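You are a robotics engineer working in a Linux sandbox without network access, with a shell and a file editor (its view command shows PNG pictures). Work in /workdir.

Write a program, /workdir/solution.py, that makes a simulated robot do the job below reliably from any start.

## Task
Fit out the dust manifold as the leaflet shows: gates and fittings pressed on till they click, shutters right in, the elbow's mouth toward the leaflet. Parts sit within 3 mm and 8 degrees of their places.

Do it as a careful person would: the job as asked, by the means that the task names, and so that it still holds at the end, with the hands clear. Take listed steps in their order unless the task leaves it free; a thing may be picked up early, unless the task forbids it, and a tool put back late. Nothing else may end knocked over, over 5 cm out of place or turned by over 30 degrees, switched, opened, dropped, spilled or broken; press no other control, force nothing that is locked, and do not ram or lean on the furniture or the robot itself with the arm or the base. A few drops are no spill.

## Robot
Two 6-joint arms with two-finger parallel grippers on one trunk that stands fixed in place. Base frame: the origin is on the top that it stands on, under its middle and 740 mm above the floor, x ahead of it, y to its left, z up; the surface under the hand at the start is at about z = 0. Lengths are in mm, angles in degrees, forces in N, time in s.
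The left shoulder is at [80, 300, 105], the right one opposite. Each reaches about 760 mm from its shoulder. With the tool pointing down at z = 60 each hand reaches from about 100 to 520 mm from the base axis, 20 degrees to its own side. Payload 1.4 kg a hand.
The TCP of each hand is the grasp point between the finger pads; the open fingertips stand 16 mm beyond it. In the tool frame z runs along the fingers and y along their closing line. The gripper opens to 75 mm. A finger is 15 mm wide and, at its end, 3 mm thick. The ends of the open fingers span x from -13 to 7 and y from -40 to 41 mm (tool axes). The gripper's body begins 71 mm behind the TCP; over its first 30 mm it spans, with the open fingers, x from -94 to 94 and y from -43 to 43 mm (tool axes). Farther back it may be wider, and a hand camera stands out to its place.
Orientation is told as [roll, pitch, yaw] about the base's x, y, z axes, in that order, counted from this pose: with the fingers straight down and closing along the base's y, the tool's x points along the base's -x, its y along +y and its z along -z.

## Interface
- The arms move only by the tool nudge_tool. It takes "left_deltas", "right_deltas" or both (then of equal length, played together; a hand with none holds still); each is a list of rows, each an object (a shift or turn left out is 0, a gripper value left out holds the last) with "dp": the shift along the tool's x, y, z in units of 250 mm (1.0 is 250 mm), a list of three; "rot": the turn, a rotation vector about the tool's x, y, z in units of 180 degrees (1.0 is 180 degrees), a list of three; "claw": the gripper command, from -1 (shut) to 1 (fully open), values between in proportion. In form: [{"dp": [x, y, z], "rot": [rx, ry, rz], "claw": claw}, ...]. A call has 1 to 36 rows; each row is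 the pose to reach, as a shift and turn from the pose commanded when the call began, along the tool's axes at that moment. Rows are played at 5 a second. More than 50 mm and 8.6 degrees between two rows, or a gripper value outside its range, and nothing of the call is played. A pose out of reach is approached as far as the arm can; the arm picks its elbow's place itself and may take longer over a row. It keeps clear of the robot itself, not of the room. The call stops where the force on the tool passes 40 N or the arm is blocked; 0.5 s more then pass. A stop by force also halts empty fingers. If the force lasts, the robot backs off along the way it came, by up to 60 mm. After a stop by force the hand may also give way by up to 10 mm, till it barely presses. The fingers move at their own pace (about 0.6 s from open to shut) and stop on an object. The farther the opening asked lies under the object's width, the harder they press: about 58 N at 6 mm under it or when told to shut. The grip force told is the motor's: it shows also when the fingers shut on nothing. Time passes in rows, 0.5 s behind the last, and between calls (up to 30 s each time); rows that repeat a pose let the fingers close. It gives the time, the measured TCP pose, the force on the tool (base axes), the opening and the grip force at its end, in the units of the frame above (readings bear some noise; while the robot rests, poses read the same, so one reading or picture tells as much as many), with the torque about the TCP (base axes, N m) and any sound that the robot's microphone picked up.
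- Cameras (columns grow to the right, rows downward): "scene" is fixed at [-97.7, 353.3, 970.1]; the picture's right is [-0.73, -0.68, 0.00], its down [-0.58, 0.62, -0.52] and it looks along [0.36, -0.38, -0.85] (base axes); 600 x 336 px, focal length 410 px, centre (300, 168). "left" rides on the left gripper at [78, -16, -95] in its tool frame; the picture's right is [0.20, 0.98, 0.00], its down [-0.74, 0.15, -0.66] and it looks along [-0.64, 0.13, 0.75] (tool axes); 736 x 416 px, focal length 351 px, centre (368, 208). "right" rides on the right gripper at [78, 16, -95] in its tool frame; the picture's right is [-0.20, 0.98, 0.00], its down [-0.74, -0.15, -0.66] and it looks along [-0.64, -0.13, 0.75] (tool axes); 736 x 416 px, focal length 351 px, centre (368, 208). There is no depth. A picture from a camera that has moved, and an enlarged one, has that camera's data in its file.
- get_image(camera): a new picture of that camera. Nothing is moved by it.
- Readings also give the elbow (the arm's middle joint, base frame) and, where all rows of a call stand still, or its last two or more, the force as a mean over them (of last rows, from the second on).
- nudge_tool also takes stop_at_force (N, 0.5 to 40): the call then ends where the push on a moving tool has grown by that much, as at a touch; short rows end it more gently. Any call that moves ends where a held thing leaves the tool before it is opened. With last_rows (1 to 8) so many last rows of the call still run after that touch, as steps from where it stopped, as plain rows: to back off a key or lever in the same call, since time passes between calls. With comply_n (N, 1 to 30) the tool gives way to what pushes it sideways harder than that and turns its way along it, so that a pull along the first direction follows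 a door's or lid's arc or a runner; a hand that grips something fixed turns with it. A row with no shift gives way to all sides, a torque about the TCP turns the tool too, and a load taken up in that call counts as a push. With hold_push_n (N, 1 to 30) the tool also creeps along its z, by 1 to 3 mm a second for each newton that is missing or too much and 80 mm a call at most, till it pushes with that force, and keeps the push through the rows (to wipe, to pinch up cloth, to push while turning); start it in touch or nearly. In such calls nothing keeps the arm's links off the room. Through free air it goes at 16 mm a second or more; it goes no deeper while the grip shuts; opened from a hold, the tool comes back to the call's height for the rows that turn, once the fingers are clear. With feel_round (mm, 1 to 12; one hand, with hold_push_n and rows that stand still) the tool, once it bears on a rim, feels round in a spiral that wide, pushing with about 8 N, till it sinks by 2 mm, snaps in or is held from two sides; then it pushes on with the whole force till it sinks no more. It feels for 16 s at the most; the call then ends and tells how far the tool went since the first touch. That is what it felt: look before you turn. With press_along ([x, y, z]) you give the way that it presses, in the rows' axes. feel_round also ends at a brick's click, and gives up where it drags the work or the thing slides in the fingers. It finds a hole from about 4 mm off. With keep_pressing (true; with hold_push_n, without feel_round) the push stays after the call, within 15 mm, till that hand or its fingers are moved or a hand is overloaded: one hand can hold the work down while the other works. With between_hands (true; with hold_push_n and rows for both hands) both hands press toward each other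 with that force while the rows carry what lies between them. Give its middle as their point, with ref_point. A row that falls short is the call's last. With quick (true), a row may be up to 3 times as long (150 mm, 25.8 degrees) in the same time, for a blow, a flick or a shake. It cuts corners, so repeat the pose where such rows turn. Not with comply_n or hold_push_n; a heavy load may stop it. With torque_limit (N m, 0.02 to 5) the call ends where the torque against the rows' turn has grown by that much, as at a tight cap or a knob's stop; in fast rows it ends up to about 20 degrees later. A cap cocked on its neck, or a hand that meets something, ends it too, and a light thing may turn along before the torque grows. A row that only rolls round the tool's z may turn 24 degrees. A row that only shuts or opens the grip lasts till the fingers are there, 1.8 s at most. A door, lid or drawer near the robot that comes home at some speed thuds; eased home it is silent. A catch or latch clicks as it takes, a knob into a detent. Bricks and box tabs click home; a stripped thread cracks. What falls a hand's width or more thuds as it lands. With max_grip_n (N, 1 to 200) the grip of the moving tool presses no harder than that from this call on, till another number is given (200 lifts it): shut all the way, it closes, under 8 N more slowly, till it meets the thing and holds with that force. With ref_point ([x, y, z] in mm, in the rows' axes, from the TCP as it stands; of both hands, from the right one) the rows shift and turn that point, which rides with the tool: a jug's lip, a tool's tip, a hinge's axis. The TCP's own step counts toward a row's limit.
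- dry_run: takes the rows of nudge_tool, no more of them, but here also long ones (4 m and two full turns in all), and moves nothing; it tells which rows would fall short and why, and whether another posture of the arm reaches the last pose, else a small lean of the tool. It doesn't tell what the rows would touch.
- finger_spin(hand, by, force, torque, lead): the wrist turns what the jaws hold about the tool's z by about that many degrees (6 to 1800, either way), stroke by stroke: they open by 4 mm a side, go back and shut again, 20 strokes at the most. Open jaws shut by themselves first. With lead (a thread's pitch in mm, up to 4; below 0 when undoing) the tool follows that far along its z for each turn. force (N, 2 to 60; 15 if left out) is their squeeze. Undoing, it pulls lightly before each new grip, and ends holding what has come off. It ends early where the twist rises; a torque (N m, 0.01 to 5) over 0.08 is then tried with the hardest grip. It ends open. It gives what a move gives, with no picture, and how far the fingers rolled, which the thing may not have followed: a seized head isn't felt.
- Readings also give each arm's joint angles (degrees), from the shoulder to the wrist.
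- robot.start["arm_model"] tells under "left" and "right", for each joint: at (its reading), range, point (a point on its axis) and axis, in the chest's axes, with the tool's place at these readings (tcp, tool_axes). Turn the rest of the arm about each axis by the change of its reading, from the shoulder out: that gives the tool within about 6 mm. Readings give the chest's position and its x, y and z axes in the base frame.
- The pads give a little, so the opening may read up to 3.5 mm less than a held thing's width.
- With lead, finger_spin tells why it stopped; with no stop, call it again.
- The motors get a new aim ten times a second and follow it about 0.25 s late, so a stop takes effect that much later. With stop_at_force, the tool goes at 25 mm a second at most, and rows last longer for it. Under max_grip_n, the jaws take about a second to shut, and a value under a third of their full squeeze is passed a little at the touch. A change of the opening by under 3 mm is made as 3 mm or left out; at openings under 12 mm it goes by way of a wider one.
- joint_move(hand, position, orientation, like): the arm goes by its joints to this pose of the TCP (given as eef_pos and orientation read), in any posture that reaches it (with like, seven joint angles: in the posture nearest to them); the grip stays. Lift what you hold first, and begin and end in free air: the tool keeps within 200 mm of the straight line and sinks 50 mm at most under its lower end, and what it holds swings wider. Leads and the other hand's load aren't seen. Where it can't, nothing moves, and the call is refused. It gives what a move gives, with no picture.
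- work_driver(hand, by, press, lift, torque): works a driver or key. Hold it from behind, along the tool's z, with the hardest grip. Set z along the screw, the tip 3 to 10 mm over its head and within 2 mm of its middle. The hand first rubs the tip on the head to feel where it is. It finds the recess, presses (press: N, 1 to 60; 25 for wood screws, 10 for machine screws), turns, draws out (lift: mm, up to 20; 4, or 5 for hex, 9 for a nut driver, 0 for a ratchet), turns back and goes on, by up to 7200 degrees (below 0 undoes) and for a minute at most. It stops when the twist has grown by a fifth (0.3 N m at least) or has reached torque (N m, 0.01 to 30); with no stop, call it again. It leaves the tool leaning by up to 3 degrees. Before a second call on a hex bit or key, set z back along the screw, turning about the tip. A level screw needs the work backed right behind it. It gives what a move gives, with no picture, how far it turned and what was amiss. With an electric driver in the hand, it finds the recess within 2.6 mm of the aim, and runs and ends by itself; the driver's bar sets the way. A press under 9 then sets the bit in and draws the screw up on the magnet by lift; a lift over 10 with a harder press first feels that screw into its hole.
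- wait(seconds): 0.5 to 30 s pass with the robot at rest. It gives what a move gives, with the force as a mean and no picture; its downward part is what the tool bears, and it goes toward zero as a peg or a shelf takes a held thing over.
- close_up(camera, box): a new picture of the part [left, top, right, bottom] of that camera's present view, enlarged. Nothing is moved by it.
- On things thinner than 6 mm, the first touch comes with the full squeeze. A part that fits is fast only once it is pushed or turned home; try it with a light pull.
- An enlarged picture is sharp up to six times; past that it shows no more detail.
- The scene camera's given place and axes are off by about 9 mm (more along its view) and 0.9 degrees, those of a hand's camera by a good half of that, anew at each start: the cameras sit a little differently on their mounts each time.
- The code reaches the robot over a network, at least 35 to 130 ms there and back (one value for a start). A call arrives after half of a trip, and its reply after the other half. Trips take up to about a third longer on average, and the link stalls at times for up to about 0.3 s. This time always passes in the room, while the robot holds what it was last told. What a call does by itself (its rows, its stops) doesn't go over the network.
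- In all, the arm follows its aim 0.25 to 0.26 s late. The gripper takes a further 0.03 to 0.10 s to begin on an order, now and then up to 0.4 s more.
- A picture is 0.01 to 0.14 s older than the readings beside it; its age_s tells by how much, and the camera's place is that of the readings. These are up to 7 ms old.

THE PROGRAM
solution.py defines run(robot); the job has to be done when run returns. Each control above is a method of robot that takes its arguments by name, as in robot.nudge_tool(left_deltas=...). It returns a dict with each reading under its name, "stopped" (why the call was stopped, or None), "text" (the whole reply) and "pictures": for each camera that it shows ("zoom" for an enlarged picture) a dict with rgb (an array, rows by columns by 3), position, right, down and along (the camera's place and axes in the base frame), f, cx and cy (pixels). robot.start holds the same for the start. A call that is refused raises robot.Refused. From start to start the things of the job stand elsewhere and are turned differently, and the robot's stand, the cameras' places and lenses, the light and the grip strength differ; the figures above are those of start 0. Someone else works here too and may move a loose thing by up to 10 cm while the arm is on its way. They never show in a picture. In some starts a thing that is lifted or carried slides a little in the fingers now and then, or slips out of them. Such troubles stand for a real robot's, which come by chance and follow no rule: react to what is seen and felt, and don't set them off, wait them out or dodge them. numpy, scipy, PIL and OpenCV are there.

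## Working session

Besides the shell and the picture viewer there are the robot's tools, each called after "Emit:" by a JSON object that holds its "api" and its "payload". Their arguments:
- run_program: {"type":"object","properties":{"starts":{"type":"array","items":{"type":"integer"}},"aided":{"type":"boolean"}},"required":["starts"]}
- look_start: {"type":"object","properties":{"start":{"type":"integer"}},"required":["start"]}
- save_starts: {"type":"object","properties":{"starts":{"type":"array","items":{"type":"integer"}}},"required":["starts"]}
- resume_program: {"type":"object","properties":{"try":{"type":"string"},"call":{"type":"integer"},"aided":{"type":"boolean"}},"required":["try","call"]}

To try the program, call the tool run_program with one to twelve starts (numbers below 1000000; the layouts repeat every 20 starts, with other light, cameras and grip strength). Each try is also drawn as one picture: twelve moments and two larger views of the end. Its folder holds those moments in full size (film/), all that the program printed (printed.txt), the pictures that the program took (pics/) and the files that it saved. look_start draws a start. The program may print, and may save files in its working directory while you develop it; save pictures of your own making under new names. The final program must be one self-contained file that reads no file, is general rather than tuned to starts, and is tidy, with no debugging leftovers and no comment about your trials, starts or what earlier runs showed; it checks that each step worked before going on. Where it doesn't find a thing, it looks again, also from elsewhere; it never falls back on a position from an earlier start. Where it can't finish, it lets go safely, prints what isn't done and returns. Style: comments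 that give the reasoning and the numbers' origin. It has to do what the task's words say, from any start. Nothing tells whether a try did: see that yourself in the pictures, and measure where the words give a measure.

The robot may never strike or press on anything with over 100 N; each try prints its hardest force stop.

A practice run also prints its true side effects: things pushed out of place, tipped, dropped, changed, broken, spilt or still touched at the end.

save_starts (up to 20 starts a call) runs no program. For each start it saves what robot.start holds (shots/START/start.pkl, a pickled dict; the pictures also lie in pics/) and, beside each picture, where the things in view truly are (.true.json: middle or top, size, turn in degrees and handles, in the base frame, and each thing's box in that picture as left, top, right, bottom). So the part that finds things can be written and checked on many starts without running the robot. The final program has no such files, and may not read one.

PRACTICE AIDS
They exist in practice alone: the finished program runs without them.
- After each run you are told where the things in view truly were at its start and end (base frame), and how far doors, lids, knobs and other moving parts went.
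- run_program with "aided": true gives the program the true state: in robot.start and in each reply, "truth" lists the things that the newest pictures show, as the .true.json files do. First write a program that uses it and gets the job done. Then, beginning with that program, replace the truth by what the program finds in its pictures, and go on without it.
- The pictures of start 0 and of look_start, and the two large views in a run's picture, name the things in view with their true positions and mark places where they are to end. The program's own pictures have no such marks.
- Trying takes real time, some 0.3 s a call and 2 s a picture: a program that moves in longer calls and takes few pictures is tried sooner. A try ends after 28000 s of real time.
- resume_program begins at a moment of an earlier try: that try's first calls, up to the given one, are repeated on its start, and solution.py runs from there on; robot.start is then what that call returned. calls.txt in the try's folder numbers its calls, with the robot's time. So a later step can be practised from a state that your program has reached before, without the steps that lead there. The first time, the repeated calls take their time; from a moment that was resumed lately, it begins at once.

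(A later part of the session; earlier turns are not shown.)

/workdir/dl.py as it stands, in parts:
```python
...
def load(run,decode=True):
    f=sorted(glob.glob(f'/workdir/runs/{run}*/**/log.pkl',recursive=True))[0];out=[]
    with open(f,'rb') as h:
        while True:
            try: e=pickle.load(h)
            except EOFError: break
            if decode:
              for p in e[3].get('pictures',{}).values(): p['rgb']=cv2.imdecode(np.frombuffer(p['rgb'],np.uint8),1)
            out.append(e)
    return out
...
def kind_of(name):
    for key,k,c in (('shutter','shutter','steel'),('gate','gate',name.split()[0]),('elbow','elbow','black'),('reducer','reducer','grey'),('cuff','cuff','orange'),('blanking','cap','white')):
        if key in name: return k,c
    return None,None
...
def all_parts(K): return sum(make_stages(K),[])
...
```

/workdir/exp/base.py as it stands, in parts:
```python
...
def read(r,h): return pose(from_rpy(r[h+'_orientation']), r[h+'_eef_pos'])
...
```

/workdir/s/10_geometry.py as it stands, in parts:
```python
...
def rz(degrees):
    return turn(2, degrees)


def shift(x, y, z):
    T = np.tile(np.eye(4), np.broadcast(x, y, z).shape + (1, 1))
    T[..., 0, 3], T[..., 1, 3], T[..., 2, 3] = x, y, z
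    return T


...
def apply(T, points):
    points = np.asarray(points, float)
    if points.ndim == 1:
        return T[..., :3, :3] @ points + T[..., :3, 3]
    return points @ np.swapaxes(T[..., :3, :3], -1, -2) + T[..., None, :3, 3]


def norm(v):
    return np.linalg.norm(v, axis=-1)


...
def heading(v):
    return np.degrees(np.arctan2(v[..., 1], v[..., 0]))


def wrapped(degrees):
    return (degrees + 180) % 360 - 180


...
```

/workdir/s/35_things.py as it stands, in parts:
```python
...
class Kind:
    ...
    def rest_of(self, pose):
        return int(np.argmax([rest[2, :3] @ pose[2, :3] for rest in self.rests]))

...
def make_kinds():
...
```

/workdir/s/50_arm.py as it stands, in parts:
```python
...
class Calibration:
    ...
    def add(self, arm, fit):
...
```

Emit:
{"api": "run_program", "payload": {"starts": [0,1,2,3,4,5,6,7,8,9], "aided": true}}

```text
start 0: the program ran to its end; ended at 315 s after 129 calls; force stops 0; side effects: none; picture: runs/013_start0/film.png
truly, at the start (base frame, mm): gate shutter middle [188.0, -39.0, 10.0], turned -106.0 degrees; gate shutter middle [143.0, -113.0, 10.0], turned -89.0 degrees; gate shutter middle [287.0, 322.0, 10.0], turned -50.0 degrees; gate shutter middle [263.0, -348.0, 10.0], turned -163.0 degrees; red blast gate middle [300.0, -145.0, 25.0], turned 83.0 degrees; black elbow middle [436.0, 252.0, 23.0], turned -33.0 degrees; yellow blast gate middle [287.0, 23.0, 25.0], turned 131.0 degrees; grey reducer middle [487.0, -432.0, 21.0], turned 97.0 degrees; green blast gate middle [181.0, -231.0, 25.0], turned -157.0 degrees; ribbed hose cuff middle [575.0, 190.0, 27.0], turned -176.0 degrees; blue blast gate middle [293.0, 116.0, 25.0], turned -78.0 degrees; blanking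 cap middle [420.0, -344.0, 12.0], turned -159.0 degrees; leaflet middle [611.0, -88.0, 133.0], turned -90.0 degrees; model slat middle [296.0, 559.0, 5.0], turned 0.0 degrees; pointed infill middle [450.0, -596.0, 10.0], turned 0.0 degrees; under bar middle [388.0, -690.0, 10.0], turned 0.0 degrees
truly, at the end (base frame, mm): gate shutter middle [188.0, -39.0, 10.0], turned -106.0 degrees; gate shutter middle [143.0, -113.0, 10.0], turned -89.0 degrees; gate shutter middle [263.0, -348.0, 10.0], turned -163.0 degrees; red blast gate middle [300.0, -145.0, 25.0], turned 83.0 degrees; black elbow middle [436.0, 252.0, 23.0], turned -33.0 degrees; yellow blast gate middle [287.0, 23.0, 25.0], turned 131.0 degrees; grey reducer middle [487.0, -432.0, 21.0], turned 97.0 degrees; green blast gate middle [181.0, -231.0, 25.0], turned -157.0 degrees; ribbed hose cuff middle [575.0, 190.0, 27.0], turned -176.0 degrees; blue blast gate middle [293.0, 116.0, 25.0], turned -78.0 degrees; blanking cap middle [420.0, -344.0, 12.0], turned -159.0 degrees; model slat middle [296.0, 559.0, 5.0], turned 0.0 degrees; pointed infill middle [330.0, -596.0, 10.0], turned 0.0 degrees; pointed infill middle [450.0, -596.0, 10.0], turned 0.0 degrees; under bar middle [388.0, -646.0, 10.0], turned 0.0 degrees; halved infill middle [215.0, -680.0, 10.0], turned -90.0 degrees
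found False [np.float64(1.0), np.float64(1.07), np.float64(0.96), np.float64(1.15), np.float64(1.0), np.float64(0.57), np.float64(1.21), np.float64(1.16), np.float64(1.12), np.float64(0.79), np.float64(1.24), np.float64(0.77)]
done 129 315.3 249.59023714065552 49.568968617

start 1: the program ran to its end; ended at 182 s after 81 calls; force stops 0; side effects: none; picture: runs/013_start1/film.png
truly, at the start (base frame, mm): gate shutter middle [271.0, 31.0, 10.0], turned -110.0 degrees; gate shutter middle [265.0, -89.0, 10.0], turned -77.0 degrees; gate shutter middle [244.0, 349.0, 10.0], turned 33.0 degrees; gate shutter middle [323.0, -339.0, 10.0], turned -58.0 degrees; red blast gate middle [345.0, -177.0, 25.0], turned -157.0 degrees; black elbow middle [522.0, 278.0, 23.0], turned 101.0 degrees; yellow blast gate middle [366.0, -13.0, 25.0], turned -94.0 degrees; grey reducer middle [484.0, -423.0, 21.0], turned 38.0 degrees; green blast gate middle [245.0, -192.0, 25.0], turned 126.0 degrees; ribbed hose cuff middle [231.0, 238.0, 27.0], turned -167.0 degrees; blue blast gate middle [357.0, 170.0, 25.0], turned 168.0 degrees; blanking cap middle [267.0, -489.0, 12.0], turned -75.0 degrees; pointed infill middle [380.0, -546.0, 10.0], turned 0.0 degrees; pointed infill middle [500.0, -546.0, 10.0], turned 0.0 degrees; under bar middle [438.0, -596.0, 10.0], turned 0.0 degrees; leaflet middle [656.0, -70.0, 133.0], turned -89.0 degrees
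truly, at the end (base frame, mm): gate shutter middle [271.0, 31.0, 10.0], turned -110.0 degrees; gate shutter middle [265.0, -89.0, 10.0], turned -77.0 degrees; gate shutter middle [244.0, 349.0, 10.0], turned 33.0 degrees; gate shutter middle [323.0, -339.0, 10.0], turned -58.0 degrees; red blast gate middle [345.0, -177.0, 25.0], turned -157.0 degrees; black elbow middle [522.0, 278.0, 23.0], turned 101.0 degrees; yellow blast gate middle [366.0, -13.0, 25.0], turned -94.0 degrees; grey reducer middle [484.0, -423.0, 21.0], turned 38.0 degrees; green blast gate middle [245.0, -192.0, 25.0], turned 126.0 degrees; ribbed hose cuff middle [231.0, 238.0, 27.0], turned -167.0 degrees; blue blast gate middle [357.0, 170.0, 25.0], turned 168.0 degrees; blanking cap middle [267.0, -489.0, 12.0], turned -75.0 degrees; pointed infill middle [380.0, -546.0, 10.0], turned 0.0 degrees; model slat middle [346.0, 609.0, 5.0], turned 0.0 degrees; halved infill middle [265.0, -630.0, 10.0], turned -90.0 degrees; under bar middle [438.0, -596.0, 10.0], turned 0.0 degrees
found True [np.float64(1.06), np.float64(0.98), np.float64(0.72), np.float64(1.06), np.float64(0.65), np.float64(0.64), np.float64(0.74), np.float64(0.78), np.float64(0.92), np.float64(0.63), np.float64(1.12), np.float64(0.81)]
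done 81 182.1 173.8166241645813 34.265254554

start 2: the program ran to its end; ended at 279 s after 119 calls; force stops 0; side effects: none; picture: runs/013_start2/film.png
truly, at the start (base frame, mm): gate shutter middle [242.0, 118.0, 10.0], turned 2.0 degrees; gate shutter middle [226.0, -28.0, 10.0], turned -87.0 degrees; gate shutter middle [311.0, 427.0, 10.0], turned -84.0 degrees; gate shutter middle [260.0, -316.0, 10.0], turned -178.0 degrees; black elbow middle [428.0, 340.0, 23.0], turned -41.0 degrees; yellow blast gate middle [363.0, 97.0, 25.0], turned 45.0 degrees; grey reducer middle [452.0, -198.0, 21.0], turned 11.0 degrees; green blast gate middle [353.0, -173.0, 25.0], turned 113.0 degrees; ribbed hose cuff middle [522.0, 438.0, 27.0], turned 92.0 degrees; blue blast gate middle [255.0, 249.0, 25.0], turned -132.0 degrees; blanking cap middle [503.0, -345.0, 12.0], turned 126.0 degrees; pointed infill middle [380.0, -446.0, 10.0], turned 0.0 degrees; pointed infill middle [500.0, -446.0, 10.0], turned 0.0 degrees; under bar middle [438.0, -496.0, 10.0], turned 0.0 degrees; under bar middle [438.0, -540.0, 10.0], turned 0.0 degrees; halved infill middle [265.0, -530.0, 10.0], turned -90.0 degrees
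truly, at the end (base frame, mm): gate shutter middle [242.0, 118.0, 10.0], turned 2.0 degrees; gate shutter middle [226.0, -28.0, 10.0], turned -87.0 degrees; gate shutter middle [311.0, 427.0, 10.0], turned -84.0 degrees; gate shutter middle [260.0, -316.0, 10.0], turned -178.0 degrees; red blast gate middle [339.0, -58.0, 25.0], turned -80.0 degrees; black elbow middle [428.0, 340.0, 23.0], turned -41.0 degrees; yellow blast gate middle [363.0, 97.0, 25.0], turned 45.0 degrees; grey reducer middle [452.0, -198.0, 21.0], turned 11.0 degrees; green blast gate middle [353.0, -173.0, 25.0], turned 113.0 degrees; ribbed hose cuff middle [522.0, 438.0, 27.0], turned 92.0 degrees; blue blast gate middle [255.0, 249.0, 25.0], turned -132.0 degrees; blanking cap middle [503.0, -345.0, 12.0], turned 126.0 degrees; pointed infill middle [380.0, -446.0, 10.0], turned 0.0 degrees; halved infill middle [265.0, -530.0, 10.0], turned -90.0 degrees; under bar middle [438.0, -496.0, 10.0], turned 0.0 degrees; under bar middle [438.0, -540.0, 10.0], turned 0.0 degrees
found False [np.float64(1.24), np.float64(1.04), np.float64(1.1), np.float64(1.17), np.float64(1.0), np.float64(1.11), np.float64(1.2), np.float64(0.96), np.float64(1.01), np.float64(0.61), np.float64(1.26), np.float64(1.14)]
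done 119 278.6 236.216863155365 50.986794683

start 3: the program ran to its end; ended at 173 s after 80 calls; force stops 0; side effects: none; picture: runs/013_start3/film.png
truly, at the start (base frame, mm): gate shutter middle [262.0, 51.0, 10.0], turned 79.0 degrees; gate shutter middle [192.0, -36.0, 10.0], turned -81.0 degrees; gate shutter middle [238.0, 305.0, 10.0], turned -42.0 degrees; gate shutter middle [266.0, -397.0, 10.0], turned 62.0 degrees; red blast gate middle [279.0, -148.0, 25.0], turned 48.0 degrees; black elbow middle [465.0, 301.0, 23.0], turned 60.0 degrees; yellow blast gate middle [290.0, 148.0, 25.0], turned -117.0 degrees; grey reducer middle [531.0, -282.0, 21.0], turned 125.0 degrees; green blast gate middle [215.0, -250.0, 25.0], turned 139.0 degrees; ribbed hose cuff middle [330.0, 297.0, 27.0], turned -117.0 degrees; blue blast gate middle [154.0, 183.0, 25.0], turned 117.0 degrees; blanking cap middle [417.0, -376.0, 12.0], turned 44.0 degrees; pointed infill middle [450.0, -496.0, 10.0], turned 0.0 degrees; pointed infill middle [330.0, -496.0, 10.0], turned 0.0 degrees; under bar middle [388.0, -546.0, 10.0], turned 0.0 degrees; under bar middle [388.0, -590.0, 10.0], turned 0.0 degrees
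truly, at the end (base frame, mm): gate shutter middle [262.0, 51.0, 10.0], turned 79.0 degrees; gate shutter middle [238.0, 305.0, 10.0], turned -42.0 degrees; gate shutter middle [266.0, -397.0, 10.0], turned 62.0 degrees; red blast gate middle [279.0, -148.0, 25.0], turned 48.0 degrees; black elbow middle [465.0, 301.0, 23.0], turned 60.0 degrees; yellow blast gate middle [290.0, 148.0, 25.0], turned -117.0 degrees; grey reducer middle [531.0, -282.0, 21.0], turned 125.0 degrees; green blast gate middle [215.0, -250.0, 25.0], turned 139.0 degrees; ribbed hose cuff middle [330.0, 297.0, 27.0], turned -117.0 degrees; blue blast gate middle [154.0, 183.0, 25.0], turned 117.0 degrees; blanking cap middle [417.0, -376.0, 12.0], turned 44.0 degrees; pointed infill middle [330.0, -496.0, 10.0], turned 0.0 degrees; under bar middle [388.0, -546.0, 10.0], turned 0.0 degrees; pointed infill middle [450.0, -496.0, 10.0], turned 0.0 degrees; halved infill middle [215.0, -580.0, 10.0], turned -90.0 degrees; under bar middle [388.0, -590.0, 10.0], turned 0.0 degrees
found True [np.float64(1.01), np.float64(1.03), np.float64(1.1), np.float64(0.92), np.float64(0.91), np.float64(1.03), np.float64(0.98), np.float64(1.08), np.float64(0.77), np.float64(0.71), np.float64(0.93), np.float64(0.94)]
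done 80 172.8 176.58433747291565 32.605781324

start 4: the program ran to its end; ended at 180 s after 76 calls; force stops 0; side effects: none; picture: runs/013_start4/film.png
truly, at the start (base frame, mm): gate shutter middle [260.0, 61.0, 10.0], turned -73.0 degrees; gate shutter middle [188.0, -59.0, 10.0], turned -101.0 degrees; gate shutter middle [164.0, 224.0, 10.0], turned 10.0 degrees; gate shutter middle [161.0, -239.0, 10.0], turned -101.0 degrees; red blast gate middle [319.0, -25.0, 25.0], turned 175.0 degrees; black elbow middle [391.0, 367.0, 23.0], turned 27.0 degrees; yellow blast gate middle [277.0, 199.0, 25.0], turned 124.0 degrees; grey reducer middle [318.0, -321.0, 21.0], turned -166.0 degrees; green blast gate middle [298.0, -143.0, 25.0], turned -110.0 degrees; ribbed hose cuff middle [282.0, 310.0, 27.0], turned 62.0 degrees; blue blast gate middle [404.0, 260.0, 25.0], turned 156.0 degrees; blanking cap middle [411.0, -395.0, 12.0], turned -84.0 degrees; pointed infill middle [450.0, -496.0, 10.0], turned 0.0 degrees; pointed infill middle [330.0, -496.0, 10.0], turned 0.0 degrees; under bar middle [388.0, -546.0, 10.0], turned 0.0 degrees; under bar middle [388.0, -590.0, 10.0], turned 0.0 degrees
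truly, at the end (base frame, mm): gate shutter middle [260.0, 61.0, 10.0], turned -73.0 degrees; gate shutter middle [188.0, -59.0, 10.0], turned -101.0 degrees; gate shutter middle [164.0, 224.0, 10.0], turned 10.0 degrees; gate shutter middle [161.0, -239.0, 10.0], turned -101.0 degrees; red blast gate middle [319.0, -25.0, 25.0], turned 175.0 degrees; black elbow middle [391.0, 367.0, 23.0], turned 27.0 degrees; yellow blast gate middle [277.0, 199.0, 25.0], turned 124.0 degrees; grey reducer middle [318.0, -321.0, 21.0], turned -166.0 degrees; green blast gate middle [298.0, -143.0, 25.0], turned -110.0 degrees; ribbed hose cuff middle [282.0, 310.0, 27.0], turned 62.0 degrees; blue blast gate middle [404.0, 260.0, 25.0], turned 156.0 degrees; blanking cap middle [411.0, -395.0, 12.0], turned -84.0 degrees; pointed infill middle [330.0, -496.0, 10.0], turned 0.0 degrees; under bar middle [388.0, -546.0, 10.0], turned 0.0 degrees; pointed infill middle [450.0, -496.0, 10.0], turned 0.0 degrees; halved infill middle [215.0, -580.0, 10.0], turned -90.0 degrees
found True [np.float64(0.96), np.float64(0.93), np.float64(0.84), np.float64(1.16), np.float64(1.16), np.float64(0.79), np.float64(1.21), np.float64(0.69), np.float64(1.04), np.float64(0.93), np.float64(1.13), np.float64(0.84)]
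done 76 180.4 176.2496337890625 33.957441149

start 5: the program ran to its end; ended at 223 s after 92 calls; force stops 0; side effects: none; picture: runs/013_start5/film.png
truly, at the start (base frame, mm): gate shutter middle [178.0, 68.0, 10.0], turned -89.0 degrees; gate shutter middle [168.0, -83.0, 10.0], turned -79.0 degrees; gate shutter middle [257.0, 385.0, 10.0], turned -95.0 degrees; gate shutter middle [6.0, -153.0, 10.0], turned -143.0 degrees; red blast gate middle [281.0, -65.0, 25.0], turned 127.0 degrees; black elbow middle [567.0, 355.0, 23.0], turned 100.0 degrees; yellow blast gate middle [275.0, 95.0, 25.0], turned 72.0 degrees; grey reducer middle [498.0, -214.0, 21.0], turned 36.0 degrees; green blast gate middle [228.0, -167.0, 25.0], turned 177.0 degrees; ribbed hose cuff middle [129.0, 140.0, 27.0], turned 171.0 degrees; blue blast gate middle [274.0, 242.0, 25.0], turned -170.0 degrees; blanking cap middle [277.0, -423.0, 12.0], turned 111.0 degrees; pointed infill middle [400.0, -496.0, 10.0], turned 0.0 degrees; pointed infill middle [280.0, -496.0, 10.0], turned 0.0 degrees; leaflet middle [552.0, 55.0, 133.0], turned -90.0 degrees; under bar middle [338.0, -546.0, 10.0], turned 0.0 degrees
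truly, at the end (base frame, mm): gate shutter middle [178.0, 68.0, 10.0], turned -89.0 degrees; gate shutter middle [168.0, -83.0, 10.0], turned -79.0 degrees; gate shutter middle [257.0, 385.0, 10.0], turned -95.0 degrees; gate shutter middle [6.0, -153.0, 10.0], turned -143.0 degrees; red blast gate middle [281.0, -65.0, 25.0], turned 127.0 degrees; black elbow middle [567.0, 355.0, 23.0], turned 100.0 degrees; yellow blast gate middle [275.0, 95.0, 25.0], turned 72.0 degrees; grey reducer middle [498.0, -214.0, 21.0], turned 36.0 degrees; green blast gate middle [228.0, -167.0, 25.0], turned 177.0 degrees; ribbed hose cuff middle [129.0, 140.0, 27.0], turned 171.0 degrees; blue blast gate middle [274.0, 242.0, 25.0], turned -170.0 degrees; blanking cap middle [277.0, -423.0, 12.0], turned 111.0 degrees; pointed infill middle [280.0, -496.0, 10.0], turned 0.0 degrees; under bar middle [338.0, -546.0, 10.0], turned 0.0 degrees; pointed infill middle [400.0, -496.0, 10.0], turned 0.0 degrees; under bar middle [338.0, -590.0, 10.0], turned 0.0 degrees
  [45] big lag [ 1.23  0.28  0.73  8.69 -1.8  -2.79] at [113.55 -51.87 123.62  83.74 -58.08 110.17]
  [48] big lag [ 1.57  0.52 -1.65  7.61 -2.41 -2.93] at [113.55 -51.51 121.42  83.74 -58.08 108.57]
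found True [np.float64(1.04), np.float64(1.01), np.float64(1.06), np.float64(1.09), np.float64(0.9), np.float64(1.28), np.float64(0.78), np.float64(0.74), np.float64(0.96), np.float64(0.69), np.float64(1.05), np.float64(0.92)]
done 92 222.5 196.41230487823486 38.81503181

start 6: the program ran to its end; ended at 280 s after 121 calls; force stops 0; side effects: none; picture: runs/013_start6/film.png
truly, at the start (base frame, mm): gate shutter middle [327.0, 78.0, 10.0], turned -96.0 degrees; gate shutter middle [213.0, -21.0, 10.0], turned 178.0 degrees; gate shutter middle [311.0, 442.0, 10.0], turned 25.0 degrees; gate shutter middle [274.0, -219.0, 10.0], turned -152.0 degrees; red blast gate middle [325.0, -18.0, 25.0], turned 153.0 degrees; black elbow middle [585.0, 467.0, 23.0], turned -129.0 degrees; yellow blast gate middle [337.0, 238.0, 25.0], turned -101.0 degrees; grey reducer middle [499.0, -384.0, 21.0], turned -177.0 degrees; green blast gate middle [439.0, -208.0, 25.0], turned -63.0 degrees; ribbed hose cuff middle [188.0, 198.0, 27.0], turned -54.0 degrees; blue blast gate middle [449.0, 322.0, 25.0], turned -42.0 degrees; blanking cap middle [550.0, -250.0, 12.0], turned -4.0 degrees; pointed infill middle [380.0, -446.0, 10.0], turned 0.0 degrees; pointed infill middle [500.0, -446.0, 10.0], turned 0.0 degrees; under bar middle [438.0, -496.0, 10.0], turned 0.0 degrees; under bar middle [438.0, -540.0, 10.0], turned 0.0 degrees
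truly, at the end (base frame, mm): gate shutter middle [327.0, 78.0, 10.0], turned -96.0 degrees; gate shutter middle [213.0, -21.0, 10.0], turned 178.0 degrees; gate shutter middle [311.0, 442.0, 10.0], turned 25.0 degrees; red blast gate middle [325.0, -18.0, 25.0], turned 153.0 degrees; black elbow middle [585.0, 467.0, 23.0], turned -129.0 degrees; yellow blast gate middle [337.0, 238.0, 25.0], turned -101.0 degrees; grey reducer middle [499.0, -384.0, 21.0], turned -177.0 degrees; green blast gate middle [439.0, -208.0, 25.0], turned -63.0 degrees; ribbed hose cuff middle [188.0, 198.0, 27.0], turned -54.0 degrees; blue blast gate middle [449.0, 322.0, 25.0], turned -42.0 degrees; blanking cap middle [550.0, -250.0, 12.0], turned -4.0 degrees; pointed infill middle [380.0, -446.0, 10.0], turned 0.0 degrees; under bar middle [438.0, -496.0, 10.0], turned 0.0 degrees; under bar middle [438.0, -540.0, 10.0], turned 0.0 degrees; pointed infill middle [500.0, -446.0, 10.0], turned 0.0 degrees; frame stile middle [428.0, -592.0, 10.0], turned 0.0 degrees
found False [np.float64(1.15), np.float64(1.07), np.float64(0.87), np.float64(1.1), np.float64(1.23), np.float64(1.19), np.float64(1.17), np.float64(0.9), np.float64(1.14), np.float64(0.61), np.float64(1.23), np.float64(0.93)]
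done 121 280.4 230.3606927394867 45.777507624

start 7: the program ran to its end; ended at 203 s after 86 calls; force stops 0; side effects: none; picture: runs/013_start7/film.png
truly, at the start (base frame, mm): gate shutter middle [348.0, -28.0, 10.0], turned -62.0 degrees; gate shutter middle [271.0, -195.0, 10.0], turned 18.0 degrees; gate shutter middle [218.0, 307.0, 10.0], turned 60.0 degrees; gate shutter middle [303.0, -312.0, 10.0], turned -89.0 degrees; red blast gate middle [392.0, -138.0, 25.0], turned -17.0 degrees; black elbow middle [523.0, 284.0, 23.0], turned 153.0 degrees; yellow blast gate middle [370.0, 91.0, 25.0], turned 97.0 degrees; grey reducer middle [574.0, -320.0, 21.0], turned -137.0 degrees; green blast gate middle [407.0, -331.0, 25.0], turned -26.0 degrees; ribbed hose cuff middle [354.0, 255.0, 27.0], turned -64.0 degrees; blue blast gate middle [206.0, 108.0, 25.0], turned -54.0 degrees; blanking cap middle [443.0, -444.0, 12.0], turned 38.0 degrees; pointed infill middle [380.0, -546.0, 10.0], turned 0.0 degrees; pointed infill middle [500.0, -546.0, 10.0], turned 0.0 degrees; under bar middle [438.0, -596.0, 10.0], turned 0.0 degrees; leaflet middle [656.0, -45.0, 133.0], turned -88.0 degrees
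truly, at the end (base frame, mm): gate shutter middle [348.0, -28.0, 10.0], turned -62.0 degrees; gate shutter middle [271.0, -195.0, 10.0], turned 18.0 degrees; gate shutter middle [218.0, 307.0, 10.0], turned 60.0 degrees; gate shutter middle [303.0, -312.0, 10.0], turned -89.0 degrees; red blast gate middle [392.0, -138.0, 25.0], turned -17.0 degrees; black elbow middle [523.0, 284.0, 23.0], turned 153.0 degrees; grey reducer middle [574.0, -320.0, 21.0], turned -137.0 degrees; green blast gate middle [407.0, -331.0, 25.0], turned -26.0 degrees; ribbed hose cuff middle [354.0, 255.0, 27.0], turned -64.0 degrees; blue blast gate middle [206.0, 108.0, 25.0], turned -54.0 degrees; blanking cap middle [443.0, -444.0, 12.0], turned 38.0 degrees; pointed infill middle [380.0, -546.0, 10.0], turned 0.0 degrees; under bar middle [438.0, -596.0, 10.0], turned 0.0 degrees; pointed infill middle [500.0, -546.0, 10.0], turned 0.0 degrees; halved infill middle [265.0, -630.0, 10.0], turned -90.0 degrees; under bar middle [438.0, -640.0, 10.0], turned 0.0 degrees
found True [np.float64(0.99), np.float64(0.66), np.float64(0.97), np.float64(1.12), np.float64(0.75), np.float64(0.99), np.float64(0.96), np.float64(1.14), np.float64(1.06), np.float64(0.86), np.float64(1.18), np.float64(0.93)]
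done 86 203.3 194.8960943222046 36.985727931

start 8: the program ran to its end; ended at 304 s after 127 calls; force stops 0; side effects: none; picture: runs/013_start8/film.png
truly, at the start (base frame, mm): gate shutter middle [205.0, -62.0, 10.0], turned -81.0 degrees; gate shutter middle [165.0, -158.0, 10.0], turned 80.0 degrees; gate shutter middle [126.0, 201.0, 10.0], turned -179.0 degrees; gate shutter middle [320.0, -381.0, 10.0], turned -133.0 degrees; red blast gate middle [312.0, -258.0, 25.0], turned -160.0 degrees; black elbow middle [436.0, 211.0, 23.0], turned -109.0 degrees; yellow blast gate middle [232.0, 25.0, 25.0], turned -107.0 degrees; grey reducer middle [166.0, -269.0, 21.0], turned 39.0 degrees; green blast gate middle [446.0, -387.0, 25.0], turned -62.0 degrees; ribbed hose cuff middle [330.0, 283.0, 27.0], turned 65.0 degrees; blue blast gate middle [336.0, 98.0, 25.0], turned 45.0 degrees; blanking cap middle [245.0, -488.0, 12.0], turned -50.0 degrees; leaflet middle [612.0, -118.0, 133.0], turned -88.0 degrees; pointed infill middle [450.0, -596.0, 10.0], turned 0.0 degrees; pointed infill middle [330.0, -596.0, 10.0], turned 0.0 degrees; under bar middle [388.0, -646.0, 10.0], turned 0.0 degrees
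truly, at the end (base frame, mm): gate shutter middle [165.0, -158.0, 10.0], turned 80.0 degrees; gate shutter middle [320.0, -381.0, 10.0], turned -133.0 degrees; red blast gate middle [312.0, -258.0, 25.0], turned -160.0 degrees; black elbow middle [436.0, 211.0, 23.0], turned -109.0 degrees; yellow blast gate middle [232.0, 25.0, 25.0], turned -107.0 degrees; grey reducer middle [166.0, -269.0, 21.0], turned 39.0 degrees; green blast gate middle [446.0, -387.0, 25.0], turned -62.0 degrees; ribbed hose cuff middle [330.0, 283.0, 27.0], turned 65.0 degrees; blue blast gate middle [336.0, 98.0, 25.0], turned 45.0 degrees; blanking cap middle [245.0, -488.0, 12.0], turned -50.0 degrees; pointed infill middle [330.0, -596.0, 10.0], turned 0.0 degrees; pointed infill middle [450.0, -596.0, 10.0], turned 0.0 degrees; under bar middle [388.0, -646.0, 10.0], turned 0.0 degrees; halved infill middle [215.0, -680.0, 10.0], turned -90.0 degrees; under bar middle [388.0, -690.0, 10.0], turned 0.0 degrees; frame stile middle [378.0, -742.0, 10.0], turned 0.0 degrees
found True [np.float64(0.98), np.float64(0.94), np.float64(0.98), np.float64(1.14), np.float64(0.87), np.float64(1.09), np.float64(0.87), np.float64(1.07), np.float64(1.23), np.float64(0.63), np.float64(1.1), np.float64(0.82)]
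done 127 304.4 236.45241236686707 46.267417757

start 9: the program ran to its end; ended at 257 s after 109 calls; force stops 0; side effects: none; picture: runs/013_start9/film.png
truly, at the start (base frame, mm): gate shutter middle [256.0, -73.0, 10.0], turned -89.0 degrees; gate shutter middle [252.0, -138.0, 10.0], turned -88.0 degrees; gate shutter middle [291.0, 239.0, 10.0], turned 154.0 degrees; gate shutter middle [349.0, -445.0, 10.0], turned -121.0 degrees; red blast gate middle [386.0, -185.0, 25.0], turned 126.0 degrees; black elbow middle [524.0, 261.0, 23.0], turned 78.0 degrees; yellow blast gate middle [267.0, 22.0, 25.0], turned 17.0 degrees; grey reducer middle [584.0, -507.0, 21.0], turned -76.0 degrees; green blast gate middle [435.0, -357.0, 25.0], turned -90.0 degrees; ribbed hose cuff middle [380.0, 260.0, 27.0], turned -32.0 degrees; blue blast gate middle [330.0, 123.0, 25.0], turned -54.0 degrees; blanking cap middle [326.0, -310.0, 12.0], turned -72.0 degrees; model slat middle [346.0, 559.0, 5.0], turned 0.0 degrees; model slat middle [354.0, 606.0, 5.0], turned 0.0 degrees; pointed infill middle [500.0, -596.0, 10.0], turned 0.0 degrees; leaflet middle [648.0, -53.0, 133.0], turned -86.0 degrees
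truly, at the end (base frame, mm): gate shutter middle [256.0, -73.0, 10.0], turned -89.0 degrees; gate shutter middle [252.0, -138.0, 10.0], turned -88.0 degrees; gate shutter middle [291.0, 239.0, 10.0], turned 154.0 degrees; gate shutter middle [349.0, -445.0, 10.0], turned -121.0 degrees; red blast gate middle [386.0, -185.0, 25.0], turned 126.0 degrees; black elbow middle [524.0, 261.0, 23.0], turned 78.0 degrees; yellow blast gate middle [267.0, 22.0, 25.0], turned 17.0 degrees; grey reducer middle [584.0, -507.0, 21.0], turned -76.0 degrees; green blast gate middle [435.0, -357.0, 25.0], turned -90.0 degrees; ribbed hose cuff middle [380.0, 260.0, 27.0], turned -32.0 degrees; blue blast gate middle [330.0, 123.0, 25.0], turned -54.0 degrees; blanking cap middle [326.0, -310.0, 12.0], turned -72.0 degrees; model slat middle [346.0, 559.0, 5.0], turned 0.0 degrees; pointed infill middle [380.0, -596.0, 10.0], turned 0.0 degrees; model slat middle [354.0, 606.0, 5.0], turned 0.0 degrees; forked post middle [180.0, 611.0, 10.0], turned 0.0 degrees
found True [np.float64(0.9), np.float64(0.97), np.float64(0.89), np.float64(1.02), np.float64(1.13), np.float64(0.9), np.float64(0.88), np.float64(0.82), np.float64(0.79), np.float64(0.78), np.float64(1.11), np.float64(0.94)]
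done 109 256.7 207.88307237625122 41.387969726
```

```bash
cd /workdir && cat > tmp/t28.py <<'EOF'
exec(open('/workdir/dl.py').read())
K=make_kinds();P=all_parts(K)
for run in sorted(glob.glob('runs/'+sys.argv[1]+'_*')):
    run=os.path.basename(run);L=load(run+'/',False);st=[e[2]['state'] for e in L if e[1]=='note:checkpoint'][-1];things={}
    for e in L:
        for t in e[3].get('truth',[]): things[(t['name'],tuple(t['centre']))]=t
    A=[];B=[];Y=[]
    for p,s in zip(P,st['parts']):
        mid=apply(s['pose'],p.kind.mesh.middle);t=min((t for t in things.values() if kind_of(t['name'])==(p.kind.name,p.colour)),key=lambda t:norm(mid-t['centre']))
        A.append(mid);B.append(t['centre']);Y.append(wrapped(heading(s['pose'][:3,0])-t['yaw']-90) if p.kind.name in('gate','shutter') else p.kind.rest_of(s['pose']))
    A=np.array(A);B=np.array(B);r=least_squares(lambda x:(apply(shift(x[0],x[1],0)@rz(x[2]),A)-B)[:,:2].ravel(),np.zeros(3),loss='soft_l1')
    print(run,r.x.round(1),norm(r.fun.reshape(-1,2)).round(),np.round(Y).astype(int))
    print('   ',[l.split(']')[1].split()[0][:5] for l in open(glob.glob(f'runs/{run}/**/debug.txt',recursive=True)[0]) if l.startswith('slot')])
EOF
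python3 tmp/t28.py 013; grep -h slot runs/013_start[0-2]/*/debug.txt runs/013_start[0-2]/debug.txt 2>/dev/null | head; ls runs/013_start5 runs/013_start5/film; sed -n 43,50p runs/013_start5/calls.txt | cut -c1-150
cat > tmp/t29.py <<'EOF'
exec(open('/workdir/dl.py').read())
R=[]
for run in sorted(glob.glob('runs/01[123]_*')):
    for e in load(os.path.basename(run)+'/',False):
        if e[1]=='note:play': R.append((os.path.basename(run),e[0],e[2]['arm'],e[2]['aim'],e[2]['lag']))
for r in R:
    if np.abs(r[4]).max()>2.6: print(r[:3],r[3].round(),r[4].round(1))
print('fine');seen=set()
for r in R:
    k=tuple((r[3]/4).round())
    if np.abs(r[4]).max()<=2.6 and abs(r[3][4])>45 and abs(r[3][5])>75 and k not in seen: seen.add(k);print(r[2],r[3].round())
EOF
python3 tmp/t29.py
```

```text
slot red gate [np.float64(0.69), np.float64(0.48)] 0.009535470088564146 112
slot yellow gate [np.float64(0.63), np.float64(0.46)] 0.025124051495319044 116
slot green gate [np.float64(0.65), np.float64(0.46)] 0.5820134023816701 121
slot blue gate [np.float64(0.67), np.float64(0.42)] 0.4642310432387706 127
slot red gate [np.float64(0.68), np.float64(0.43)] 0.43479492511119844 66
slot yellow gate [np.float64(0.65), np.float64(0.42)] 0.4237061026973201 70
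slot green gate [np.float64(0.7), np.float64(0.5)] 0.03134863385934672 76
slot blue gate [np.float64(0.71), np.float64(0.55)] 0.026988239869106145 80
slot red gate [np.float64(0.7), np.float64(0.49)] 0.4200173291081297 105
slot yellow gate [np.float64(0.68), np.float64(0.42)] 0.008427534525775826 109
runs/013_start5:
calls.txt
debug.txt
film
film.png
log.pkl
pics
printed.txt
solution.py

runs/013_start5/film:
00_0s.png
01_15s.png
02_31s.png
03_42s.png
04_62s.png
05_81s.png
06_98s.png
07_116s.png
08_142s.png
09_169s.png
10_204s.png
11_223s.png
43 92.8 s get_image
44 97.8 s nudge_tool
45 100.5 s nudge_tool
46 102.4 s nudge_tool
47 102.5 s get_image
48 108.2 s nudge_tool
49 112.6 s nudge_tool
50 115.6 s nudge_toolTraceback (most recent call last):
  File "/workdir/tmp/t28.py", line 4, in <module>
    run=os.path.basename(run);L=load(run+'/',False);st=[e[2]['state'] for e in L if e[1]=='note:checkpoint'][-1];things={}
                                ~~~~^^^^^^^^^^^^^^^
  File "<string>", line 6, in load
IndexError: list index out of range
Traceback (most recent call last):
  File "/workdir/tmp/t29.py", line 4, in <module>
    for e in load(os.path.basename(run)+'/',False):
             ~~~~^^^^^^^^^^^^^^^^^^^^^^^^^^^^^^^^^
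  File "<string>", line 6, in load
IndexError: list index out of range
```

```bash
cd /workdir && sed -i "s#f=sorted(glob.glob(f'/workdir/runs/{run}\*/\*\*/log.pkl',recursive=True))\[0\]#f=(glob.glob(f'/workdir/runs/{run}/log.pkl') or sorted(glob.glob(f'/workdir/runs/{run}*/log.pkl')))[0]#" dl.py && python3 tmp/t28.py 013 | grep -v "\[\]"; python3 tmp/t29.py; grep -h slot runs/013_start*/debug.txt | awk '{print substr($(NF-1),1,5)}' | sort -n | tr '\n' ' '
```

```text
013_start0 [-0.7  0.4  0.8] [2. 1. 3. 1. 2. 5. 2. 1. 1. 6. 3. 2.] [-1 -1  0 -1 -1 -1  0 -1  1  1  0  0]
    ['0.009', '0.025', '0.582', '0.464']
013_start1 [-0.1 -2.   0.7] [2. 1. 0. 3. 8. 3. 8. 3. 4. 6. 5. 5.] [  0  -1   0  -1   0   0 180   0   1   1   0   0]
    ['0.434', '0.423', '0.031', '0.026']
013_start2 [-2.5  1.   0. ] [ 3.  4.  3.  0.  5.  6.  3.  2. 22.  4. 13.  8.] [ 0 -1  0  0 -1  0 -1  0  1  1  0  0]
    ['0.420', '0.008', '0.026', '0.510']
013_start3 [-11.3  -4.6   1.2] [3. 1. 3. 1. 7. 2. 7. 2. 6. 1. 3. 1.] [-1 -1 -1 -1  0 -1  0 -1  1  1  0  0]
    ['0.026', '0.335', '0.299', '0.026']
013_start4 [-0.4 -1.5  0.3] [2. 1. 4. 1. 8. 3. 6. 2. 4. 5. 2. 5.] [ 1  0  0  0  1  0  1 -1  1  1  0  0]
    ['0.027', '0.018', '0.435', '0.031']
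013_start5 [-10.7   2.4  -2.3] [4. 5. 5. 6. 2. 6. 4. 4. 3. 4. 6. 4.] [2 2 2 1 2 2 2 3 1 1 0 0]
    ['0.029', '0.021', '0.427', '0.007']
013_start6 [-5.9 -3.5 -1.2] [1. 2. 3. 2. 2. 3. 4. 9. 2. 3. 2. 4.] [1 1 1 1 1 1 2 0 1 1 0 0]
    ['0.030', '0.339', '0.461', '0.304']
013_start7 [ 4.5 -2.1  2.3] [ 2.  1.  3.  8.  6.  5.  3.  3.  3.  2.  7. 12.] [-3 -2 -3 -3 -3 -5 -2 -3  1  1  0  0]
    ['0.017', '0.008', '0.018', '0.564']
013_start8 [-0.7  1.7 -1.3] [5. 1. 5. 3. 3. 0. 5. 5. 1. 1. 7. 3.] [2 2 2 2 0 1 0 1 1 1 0 0]
    ['0.412', '0.305', '0.411', '0.015']
013_start9 [ 0.6 -3.8  0.3] [1. 1. 2. 1. 1. 6. 2. 2. 8. 1. 7. 6.] [ 0 -1  0  0  0  1  0  0  1  1  0  0]
    ['0.032', '0.008', '0.397', '0.276']
('011_start16', 31, 'left') [-62. -57.  82.  84.   3.  55.] [-180.5  -39.7   -5.1  -97.2    5.   180.3]
('012_start36', 19, 'right') [ -57.  -43.  112.   83.   54. -103.] [ 0.  -0.3  0.7  7.3  1.   0.2]
('012_start36', 20, 'right') [ -56.  -41.  109.   83.   54. -101.] [ 0.3  0.7 -1.2  5.9  0.5 -0.5]
('012_start36', 30, 'left') [ -77.   41.   41.   70.   50. -102.] [-0.4  2.2 -3.   2.3  1.1  1.3]
('013_start5', 45, 'right') [114. -52. 124.  84. -58. 110.] [ 1.2  0.3  0.7  8.7 -1.8 -2.8]
('013_start5', 48, 'right') [114. -52. 121.  84. -58. 109.] [ 1.6  0.5 -1.7  7.6 -2.4 -2.9]
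fine
right [ 68.   9.  77.  82. -57.  98.]
right [ 66.   7.  79.  80. -57.  98.]
left [  1. -20.  97.  78. -52.  90.]
left [  1. -18.  95.  76. -52.  90.]
left [ -80.   19.  107.   43.   61. -109.]
left [ -79.   19.  105.   45.   61. -109.]
left [ -79.  -43.  130.   55.   49. -109.]
left [ -78.  -41.  130.   55.   49. -109.]
left [ -28.  -43.  124.   84.   52. -112.]
left [ -27.  -41.  122.   82.   52. -112.]
right [ 17. -18. 125.  67. -51. 105.]
right [ 68.  36.  75.  85. -57. 101.]
right [ -32.  -25.  123.   63.   61. -114.]
right [ -32.  -23.  121.   63.   61. -114.]
right [ 38.  24.  77.  71.  52. -88.]
left [-29.  -3. 119.  70.  56. -95.]
left [-28.  -5. 117.  72.  56. -95.]
left [ 22.  48.  42.  65. -57. 104.]
left [-55.  21.  87.  74. -60.  77.]
left [-54.  21.  84.  72. -60.  77.]
left [ 43.  42.  59.  53. -52.  89.]
left [ 42.  42.  62.  53. -52.  89.]
right [ -35.   23.   79.   44.   56. -101.]
left [-67.  41.  65.  75.  59. -94.]
left [ -70.    2.  104.   49.   53. -103.]
left [ -70.    4.  101.   51.   53. -102.]
right [ 64.   6. 108.  51. -60.  94.]
right [  48.   38.   58.   66.   50. -100.]
right [-66. -14. 109.  76.  52. -96.]
right [-13.   5. 104.  79. -48. 105.]
right [-15.   2. 102.  77. -48. 105.]
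left [ -10.   -6.  109.   76.   52. -107.]
left [  -9.   -8.  106.   74.   52. -107.]
left [-58.  14. 100.  21. -49. 110.]
left [-57.  14. 100.  23. -49. 110.]
left [ -74.    8.   67.   65.   50. -110.]
left [ -73.   28.   69.   65.   50. -110.]
left [ -73.    6.   69.   65.   50. -110.]
right [ 64.  -6.  90.  82. -46. 101.]
right [ 63.  -8.  87.  80. -46. 101.]
left [-59.  35.  76.  84.  57. -84.]
left [-58.  32.  79.  82.  57. -84.]
left [ -59.    2.  110.   48.   53. -104.]
right [ 60.  31.  79.  56. -45. 113.]
right [ 58.  31.  77.  58. -45. 113.]
right [-33. -20. 127.  58.  58. -95.]
right [-32. -18. 125.  60.  58. -95.]
left [ 58. -32. 130.  69. -55.  81.]
right [ 20. -20. 122.  72. -49. 114.]
right [ 18. -18. 120.  74. -49. 114.]
left [ -74.  -27.  114.   79.   54. -114.]
left [ -73.  -25.  112.   77.   54. -114.]
left [-67.  20.  98.  64.  56. -88.]
left [-65.  20.  96.  64.  56. -90.]
right [ 64.  26.  82.  69. -51. 107.]
right [ 63.  26.  82.  71. -51. 105.]
right [  6.   1. 102.  82. -53.  88.]
left [ 45. -12. 120.  68. -57. 108.]
left [ 44. -10. 118.  70. -57. 108.]
left [-44.  32.  64.  63. -54. 111.]
left [-42.  30.  67.  63. -54. 109.]
right [  55.   35.   85.   40.   58. -103.]
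right [  53.   35.   83.   42.   58. -103.]
left [ 42.  13.  89.  70. -58. 113.]
left [ -22.   -2.  119.   71.   48. -112.]
left [ -21.   -4.  117.   73.   48. -112.]
left [ -76.  -26.  113.   82.   55. -110.]
left [ -76.  -23.  110.   82.   55. -109.]
left [-71.  27.  88.  72.  61. -81.]
left [-69.  27.  85.  74.  61. -81.]
right [ 67.  25.  81.  77. -51. 103.]
right [ 67.  25.  81.  75. -51. 101.]
right [ 68.  -7. 130.  22. -53. 108.]
right [ 68.  -4. 128.  22. -53. 107.]
left [ 34.  51.  46.  63. -56.  97.]
left [ 54.  -2. 100.  64. -46. 109.]
left [ -11.  -17.  117.   82.   56. -106.]
left [ -10.  -15.  114.   80.   56. -106.]
left [ -66.   -1.   90.   85.   45. -111.]
left [ -65.   -3.   88.   83.   45. -111.]
right [ 75.  22.  89.  83. -50.  90.]
right [ 74.  20.  87.  81. -50.  90.]
right [  47.   44.   50.   70.   48. -102.]
right [  1.   2. 110.  85. -49. 105.]
right [-29.  27.  80.  50.  53. -82.]
left [ 27.  39.  44.  68. -47.  92.]
left [ -74.  -24.  110.   81.   54. -113.]
left [ -57.   31.   71.   84.   51. -108.]
left [ -56.   31.   69.   82.   51. -108.]
left [ -59.   13.  105.   48.   57. -101.]
left [ -56.  -14.  136.   16.   49. -109.]
right [ 67.  33.  78.  59. -59. 111.]
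right [ 66.  31.  80.  61. -59. 110.]
right [ 68.   4.  75.  81. -47. 113.]
right [ 66.   4.  72.  79. -47. 111.]
left [ -15.   -2.  101.   83.   54. -103.]
right [  6.   6.  97.  63. -50. 100.]
left [ -76.  -25.  114.   79.   54. -111.]
left [ -76.  -23.  112.   77.   54. -109.]
left [ -75.   20.   97.   43.   58. -109.]
right [ 68.  32.  80.  81. -57. 101.]
right [ 62.   7. 114.  57. -59. 110.]
right [ -32.  -42.  124.   72.   59. -104.]
right [ -32.  -40.  122.   70.   59. -104.]
right [ 43.  31.  69.  71.  49. -95.]
right [ 42.  31.  69.  69.  49. -95.]
right [ 13. -50. 139.  68. -58. 107.]
right [ 14. -48. 137.  70. -58. 107.]
right [ -70.   -2.  110.   68.   49. -107.]
right [ -72.   -4.  110.   70.   49. -107.]
left [-15. -28. 115.  69. -49. 115.]
left [-13. -30. 113.  69. -49. 115.]
left [ -77.    7.  118.   10.   60. -109.]
right [ -84.  -46.  125.   84.   47. -112.]
right [ -83.  -44.  125.   82.   47. -112.]
right [ 39.  46.  55.  71.  60. -96.]
right [ 37.  44.  57.  69.  60. -96.]
right [-28.   5. 107.  77. -57.  83.]
right [-28.   3. 105.  75. -57.  83.]
right [-67. -17. 109.  69.  53. -90.]
right [-66. -15. 106.  71.  53. -90.]
left [ -75.   41.   41.   70.   50. -102.]
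right [ -54.  -42.  124.   64.   57. -113.]
right [ -53.  -40.  122.   66.   57. -113.]
right [-89. -18. 127.  78.  56. -80.]
right [-88. -16. 125.  80.  56. -80.]
right [ -54.   18.   98.   35.   51. -107.]
right [  35.    9.   95.   84.   61. -109.]
right [  35.    7.   98.   82.   61. -109.]
left [ -74.  -24.  114.   78.   55. -112.]
left [-73.  35.  78.  63.  58. -98.]
right [ 73.  -9. 128.  33. -59. 114.]
right [ 72. -11. 128.  33. -59. 114.]
right [ 71.  28.  78.  84. -56.  99.]
right [ 70.  26.  80.  82. -56.  99.]
right [ -16.  -23.  120.   56.   61. -114.]
right [ -16.  -21.  118.   58.   61. -114.]
right [ 46.  15.  90.  52.  52. -86.]
right [ 45.  15.  90.  54.  52. -86.]
right [-46.  29.  73.  62.  50. -88.]
left [ -30.  -18.  129.   51.   59. -115.]
left [ -29.  -16.  127.   53.   59. -113.]
right [ 67.  40.  42.  82.  56. -82.]
right [ 66.  37.  44.  84.  56. -82.]
left [ -77.  -25.  111.   84.   54. -109.]
left [ -77.  -23.  109.   84.   54. -109.]
left [-67.  40.  67.  76.  58. -95.]
left [-65.  40.  65.  74.  58. -95.]
left [-63.  13.  87.  61.  46. -92.]
right [ 63.   2. 109.  52. -59.  96.]
right [-23. -45. 129.  78.  48. -99.]
right [-22. -43. 129.  76.  48. -99.]
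left [ -59.   15.  104.   49.   59. -101.]
left [ -58.   15.  104.   49.   59. -103.]
left [-59.  37.  75.  80.  61. -88.]
right [ 60.  24.  88.  51. -47. 105.]
right [ 59.  22.  88.  51. -47. 105.]
right [ 68.  43.  61.  81. -61.  96.]
right [-31.  -3.  91.  79.  45. -76.]
right [  46.   21.   81.   55.   52. -100.]
left [-25. -19. 118.  82.  51. -89.]
left [-25. -16. 116.  80.  51. -89.]
left [   6.   11.   77.   77.   47. -113.]
right [  65.    8.  113.   27.   56. -115.]
left [ -77.  -27.  114.   83.   55. -109.]
left [-29.  23.  75.  68. -53.  91.]
left [-31.  23.  73.  70. -53.  91.]
left [ -73.    9.   64.   66.   50. -111.]
left [ -72.   29.   64.   68.   50. -111.]
left [ -73.  -11.  132.   26.   60. -106.]
left [ -67.    9.  103.   53.   53. -107.]
right [ 68.  24.  85.  75. -51. 101.]
right [ 52.  24.  80.  46.  51. -96.]
left [ -76.  -27.  114.   82.   54. -110.]
right [ 73.  23.  85.  82. -50.  91.]
right [ 71.   7. 103.  63. -51.  96.]
right [ 70.   5. 103.  63. -51.  97.]
right [ 70. -22. 103.  63. -51.  97.]
right [114. -32. 121.  84. -58. 109.]
right [ 40. -10. 101.  81. -48. 106.]
left [ -76.  -26.  113.   82.   55. -110.]
left [-58.  25.  76.  82.  50. -96.]
right [ 64.  44.  53.  82. -50. 107.]
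right [ 61.  23.  86.  54. -46. 115.]
right [ 34.  13.  87.  76. -51. 105.]
right [ 35.  13.  87.  74. -51. 106.]
left [ 51.   3.  95.  65. -47. 112.]
left [ 52.   1.  97.  65. -47. 112.]
left [-67.  21.  72.  65. -51. 103.]
left [-65.  19.  72.  67. -51. 103.]
left [-64.  30.  55.  83. -54. 100.]
left [-62.  28.  57.  81. -54. 100.]
left [ -65.   -4.   88.   82.   45. -112.]
left [-66.  39.  70.  72.  59. -90.]
left [-65.  37.  72.  70.  59. -90.]
right [ 68. -11. 113.  53. -57. 103.]
right [ 66.  -9. 113.  53. -57. 103.]
left [ -74.    6.   69.   64.   50. -111.]
left [ -72.   27.   69.   66.   48. -111.]
right [ 70.  34.  79.  85. -58.  99.]
right [ 68.  32.  79.  83. -58.  99.]
left [-46.  45.  57.  41. -47.  93.]
left [-44.  45.  59.  41. -47.  95.]
left [ -66.   30.   68.   64.   48. -106.]
left [ -65.   30.   68.   62.   48. -106.]
right [ 63.  36.  77.  73. -59. 111.]
right [ 62.  36.  79.  75. -59. 110.]
right [ 61.  -6. 121.  43. -60. 103.]
right [ -16.  -56.  148.   29.   59. -111.]
right [ -16.  -53.  146.   29.   59. -111.]
right [ 43.  26.  77.  61.  51. -76.]
right [ 41.  26.  77.  61.  51. -76.]
right [  28.   -6.  113.   50.   52. -107.]
right [  27.   -8.  113.   50.   52. -106.]
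right [-30.  11. 107.  36.  47. -93.]
left [ -32.   16.   96.   49.   61. -112.]
left [ -31.   14.   94.   51.   61. -112.]
0.007 0.008 0.008 0.008 0.009 0.015 0.017 0.018 0.018 0.021 0.025 0.026 0.026 0.026 0.026 0.027 0.029 0.030 0.031 0.031 0.032 0.276 0.299 0.304 0.305 0.335 0.339 0.397 0.411 0.412 0.420 0.423 0.427 0.434 0.435 0.461 0.464 0.510 0.564 0.582 
```

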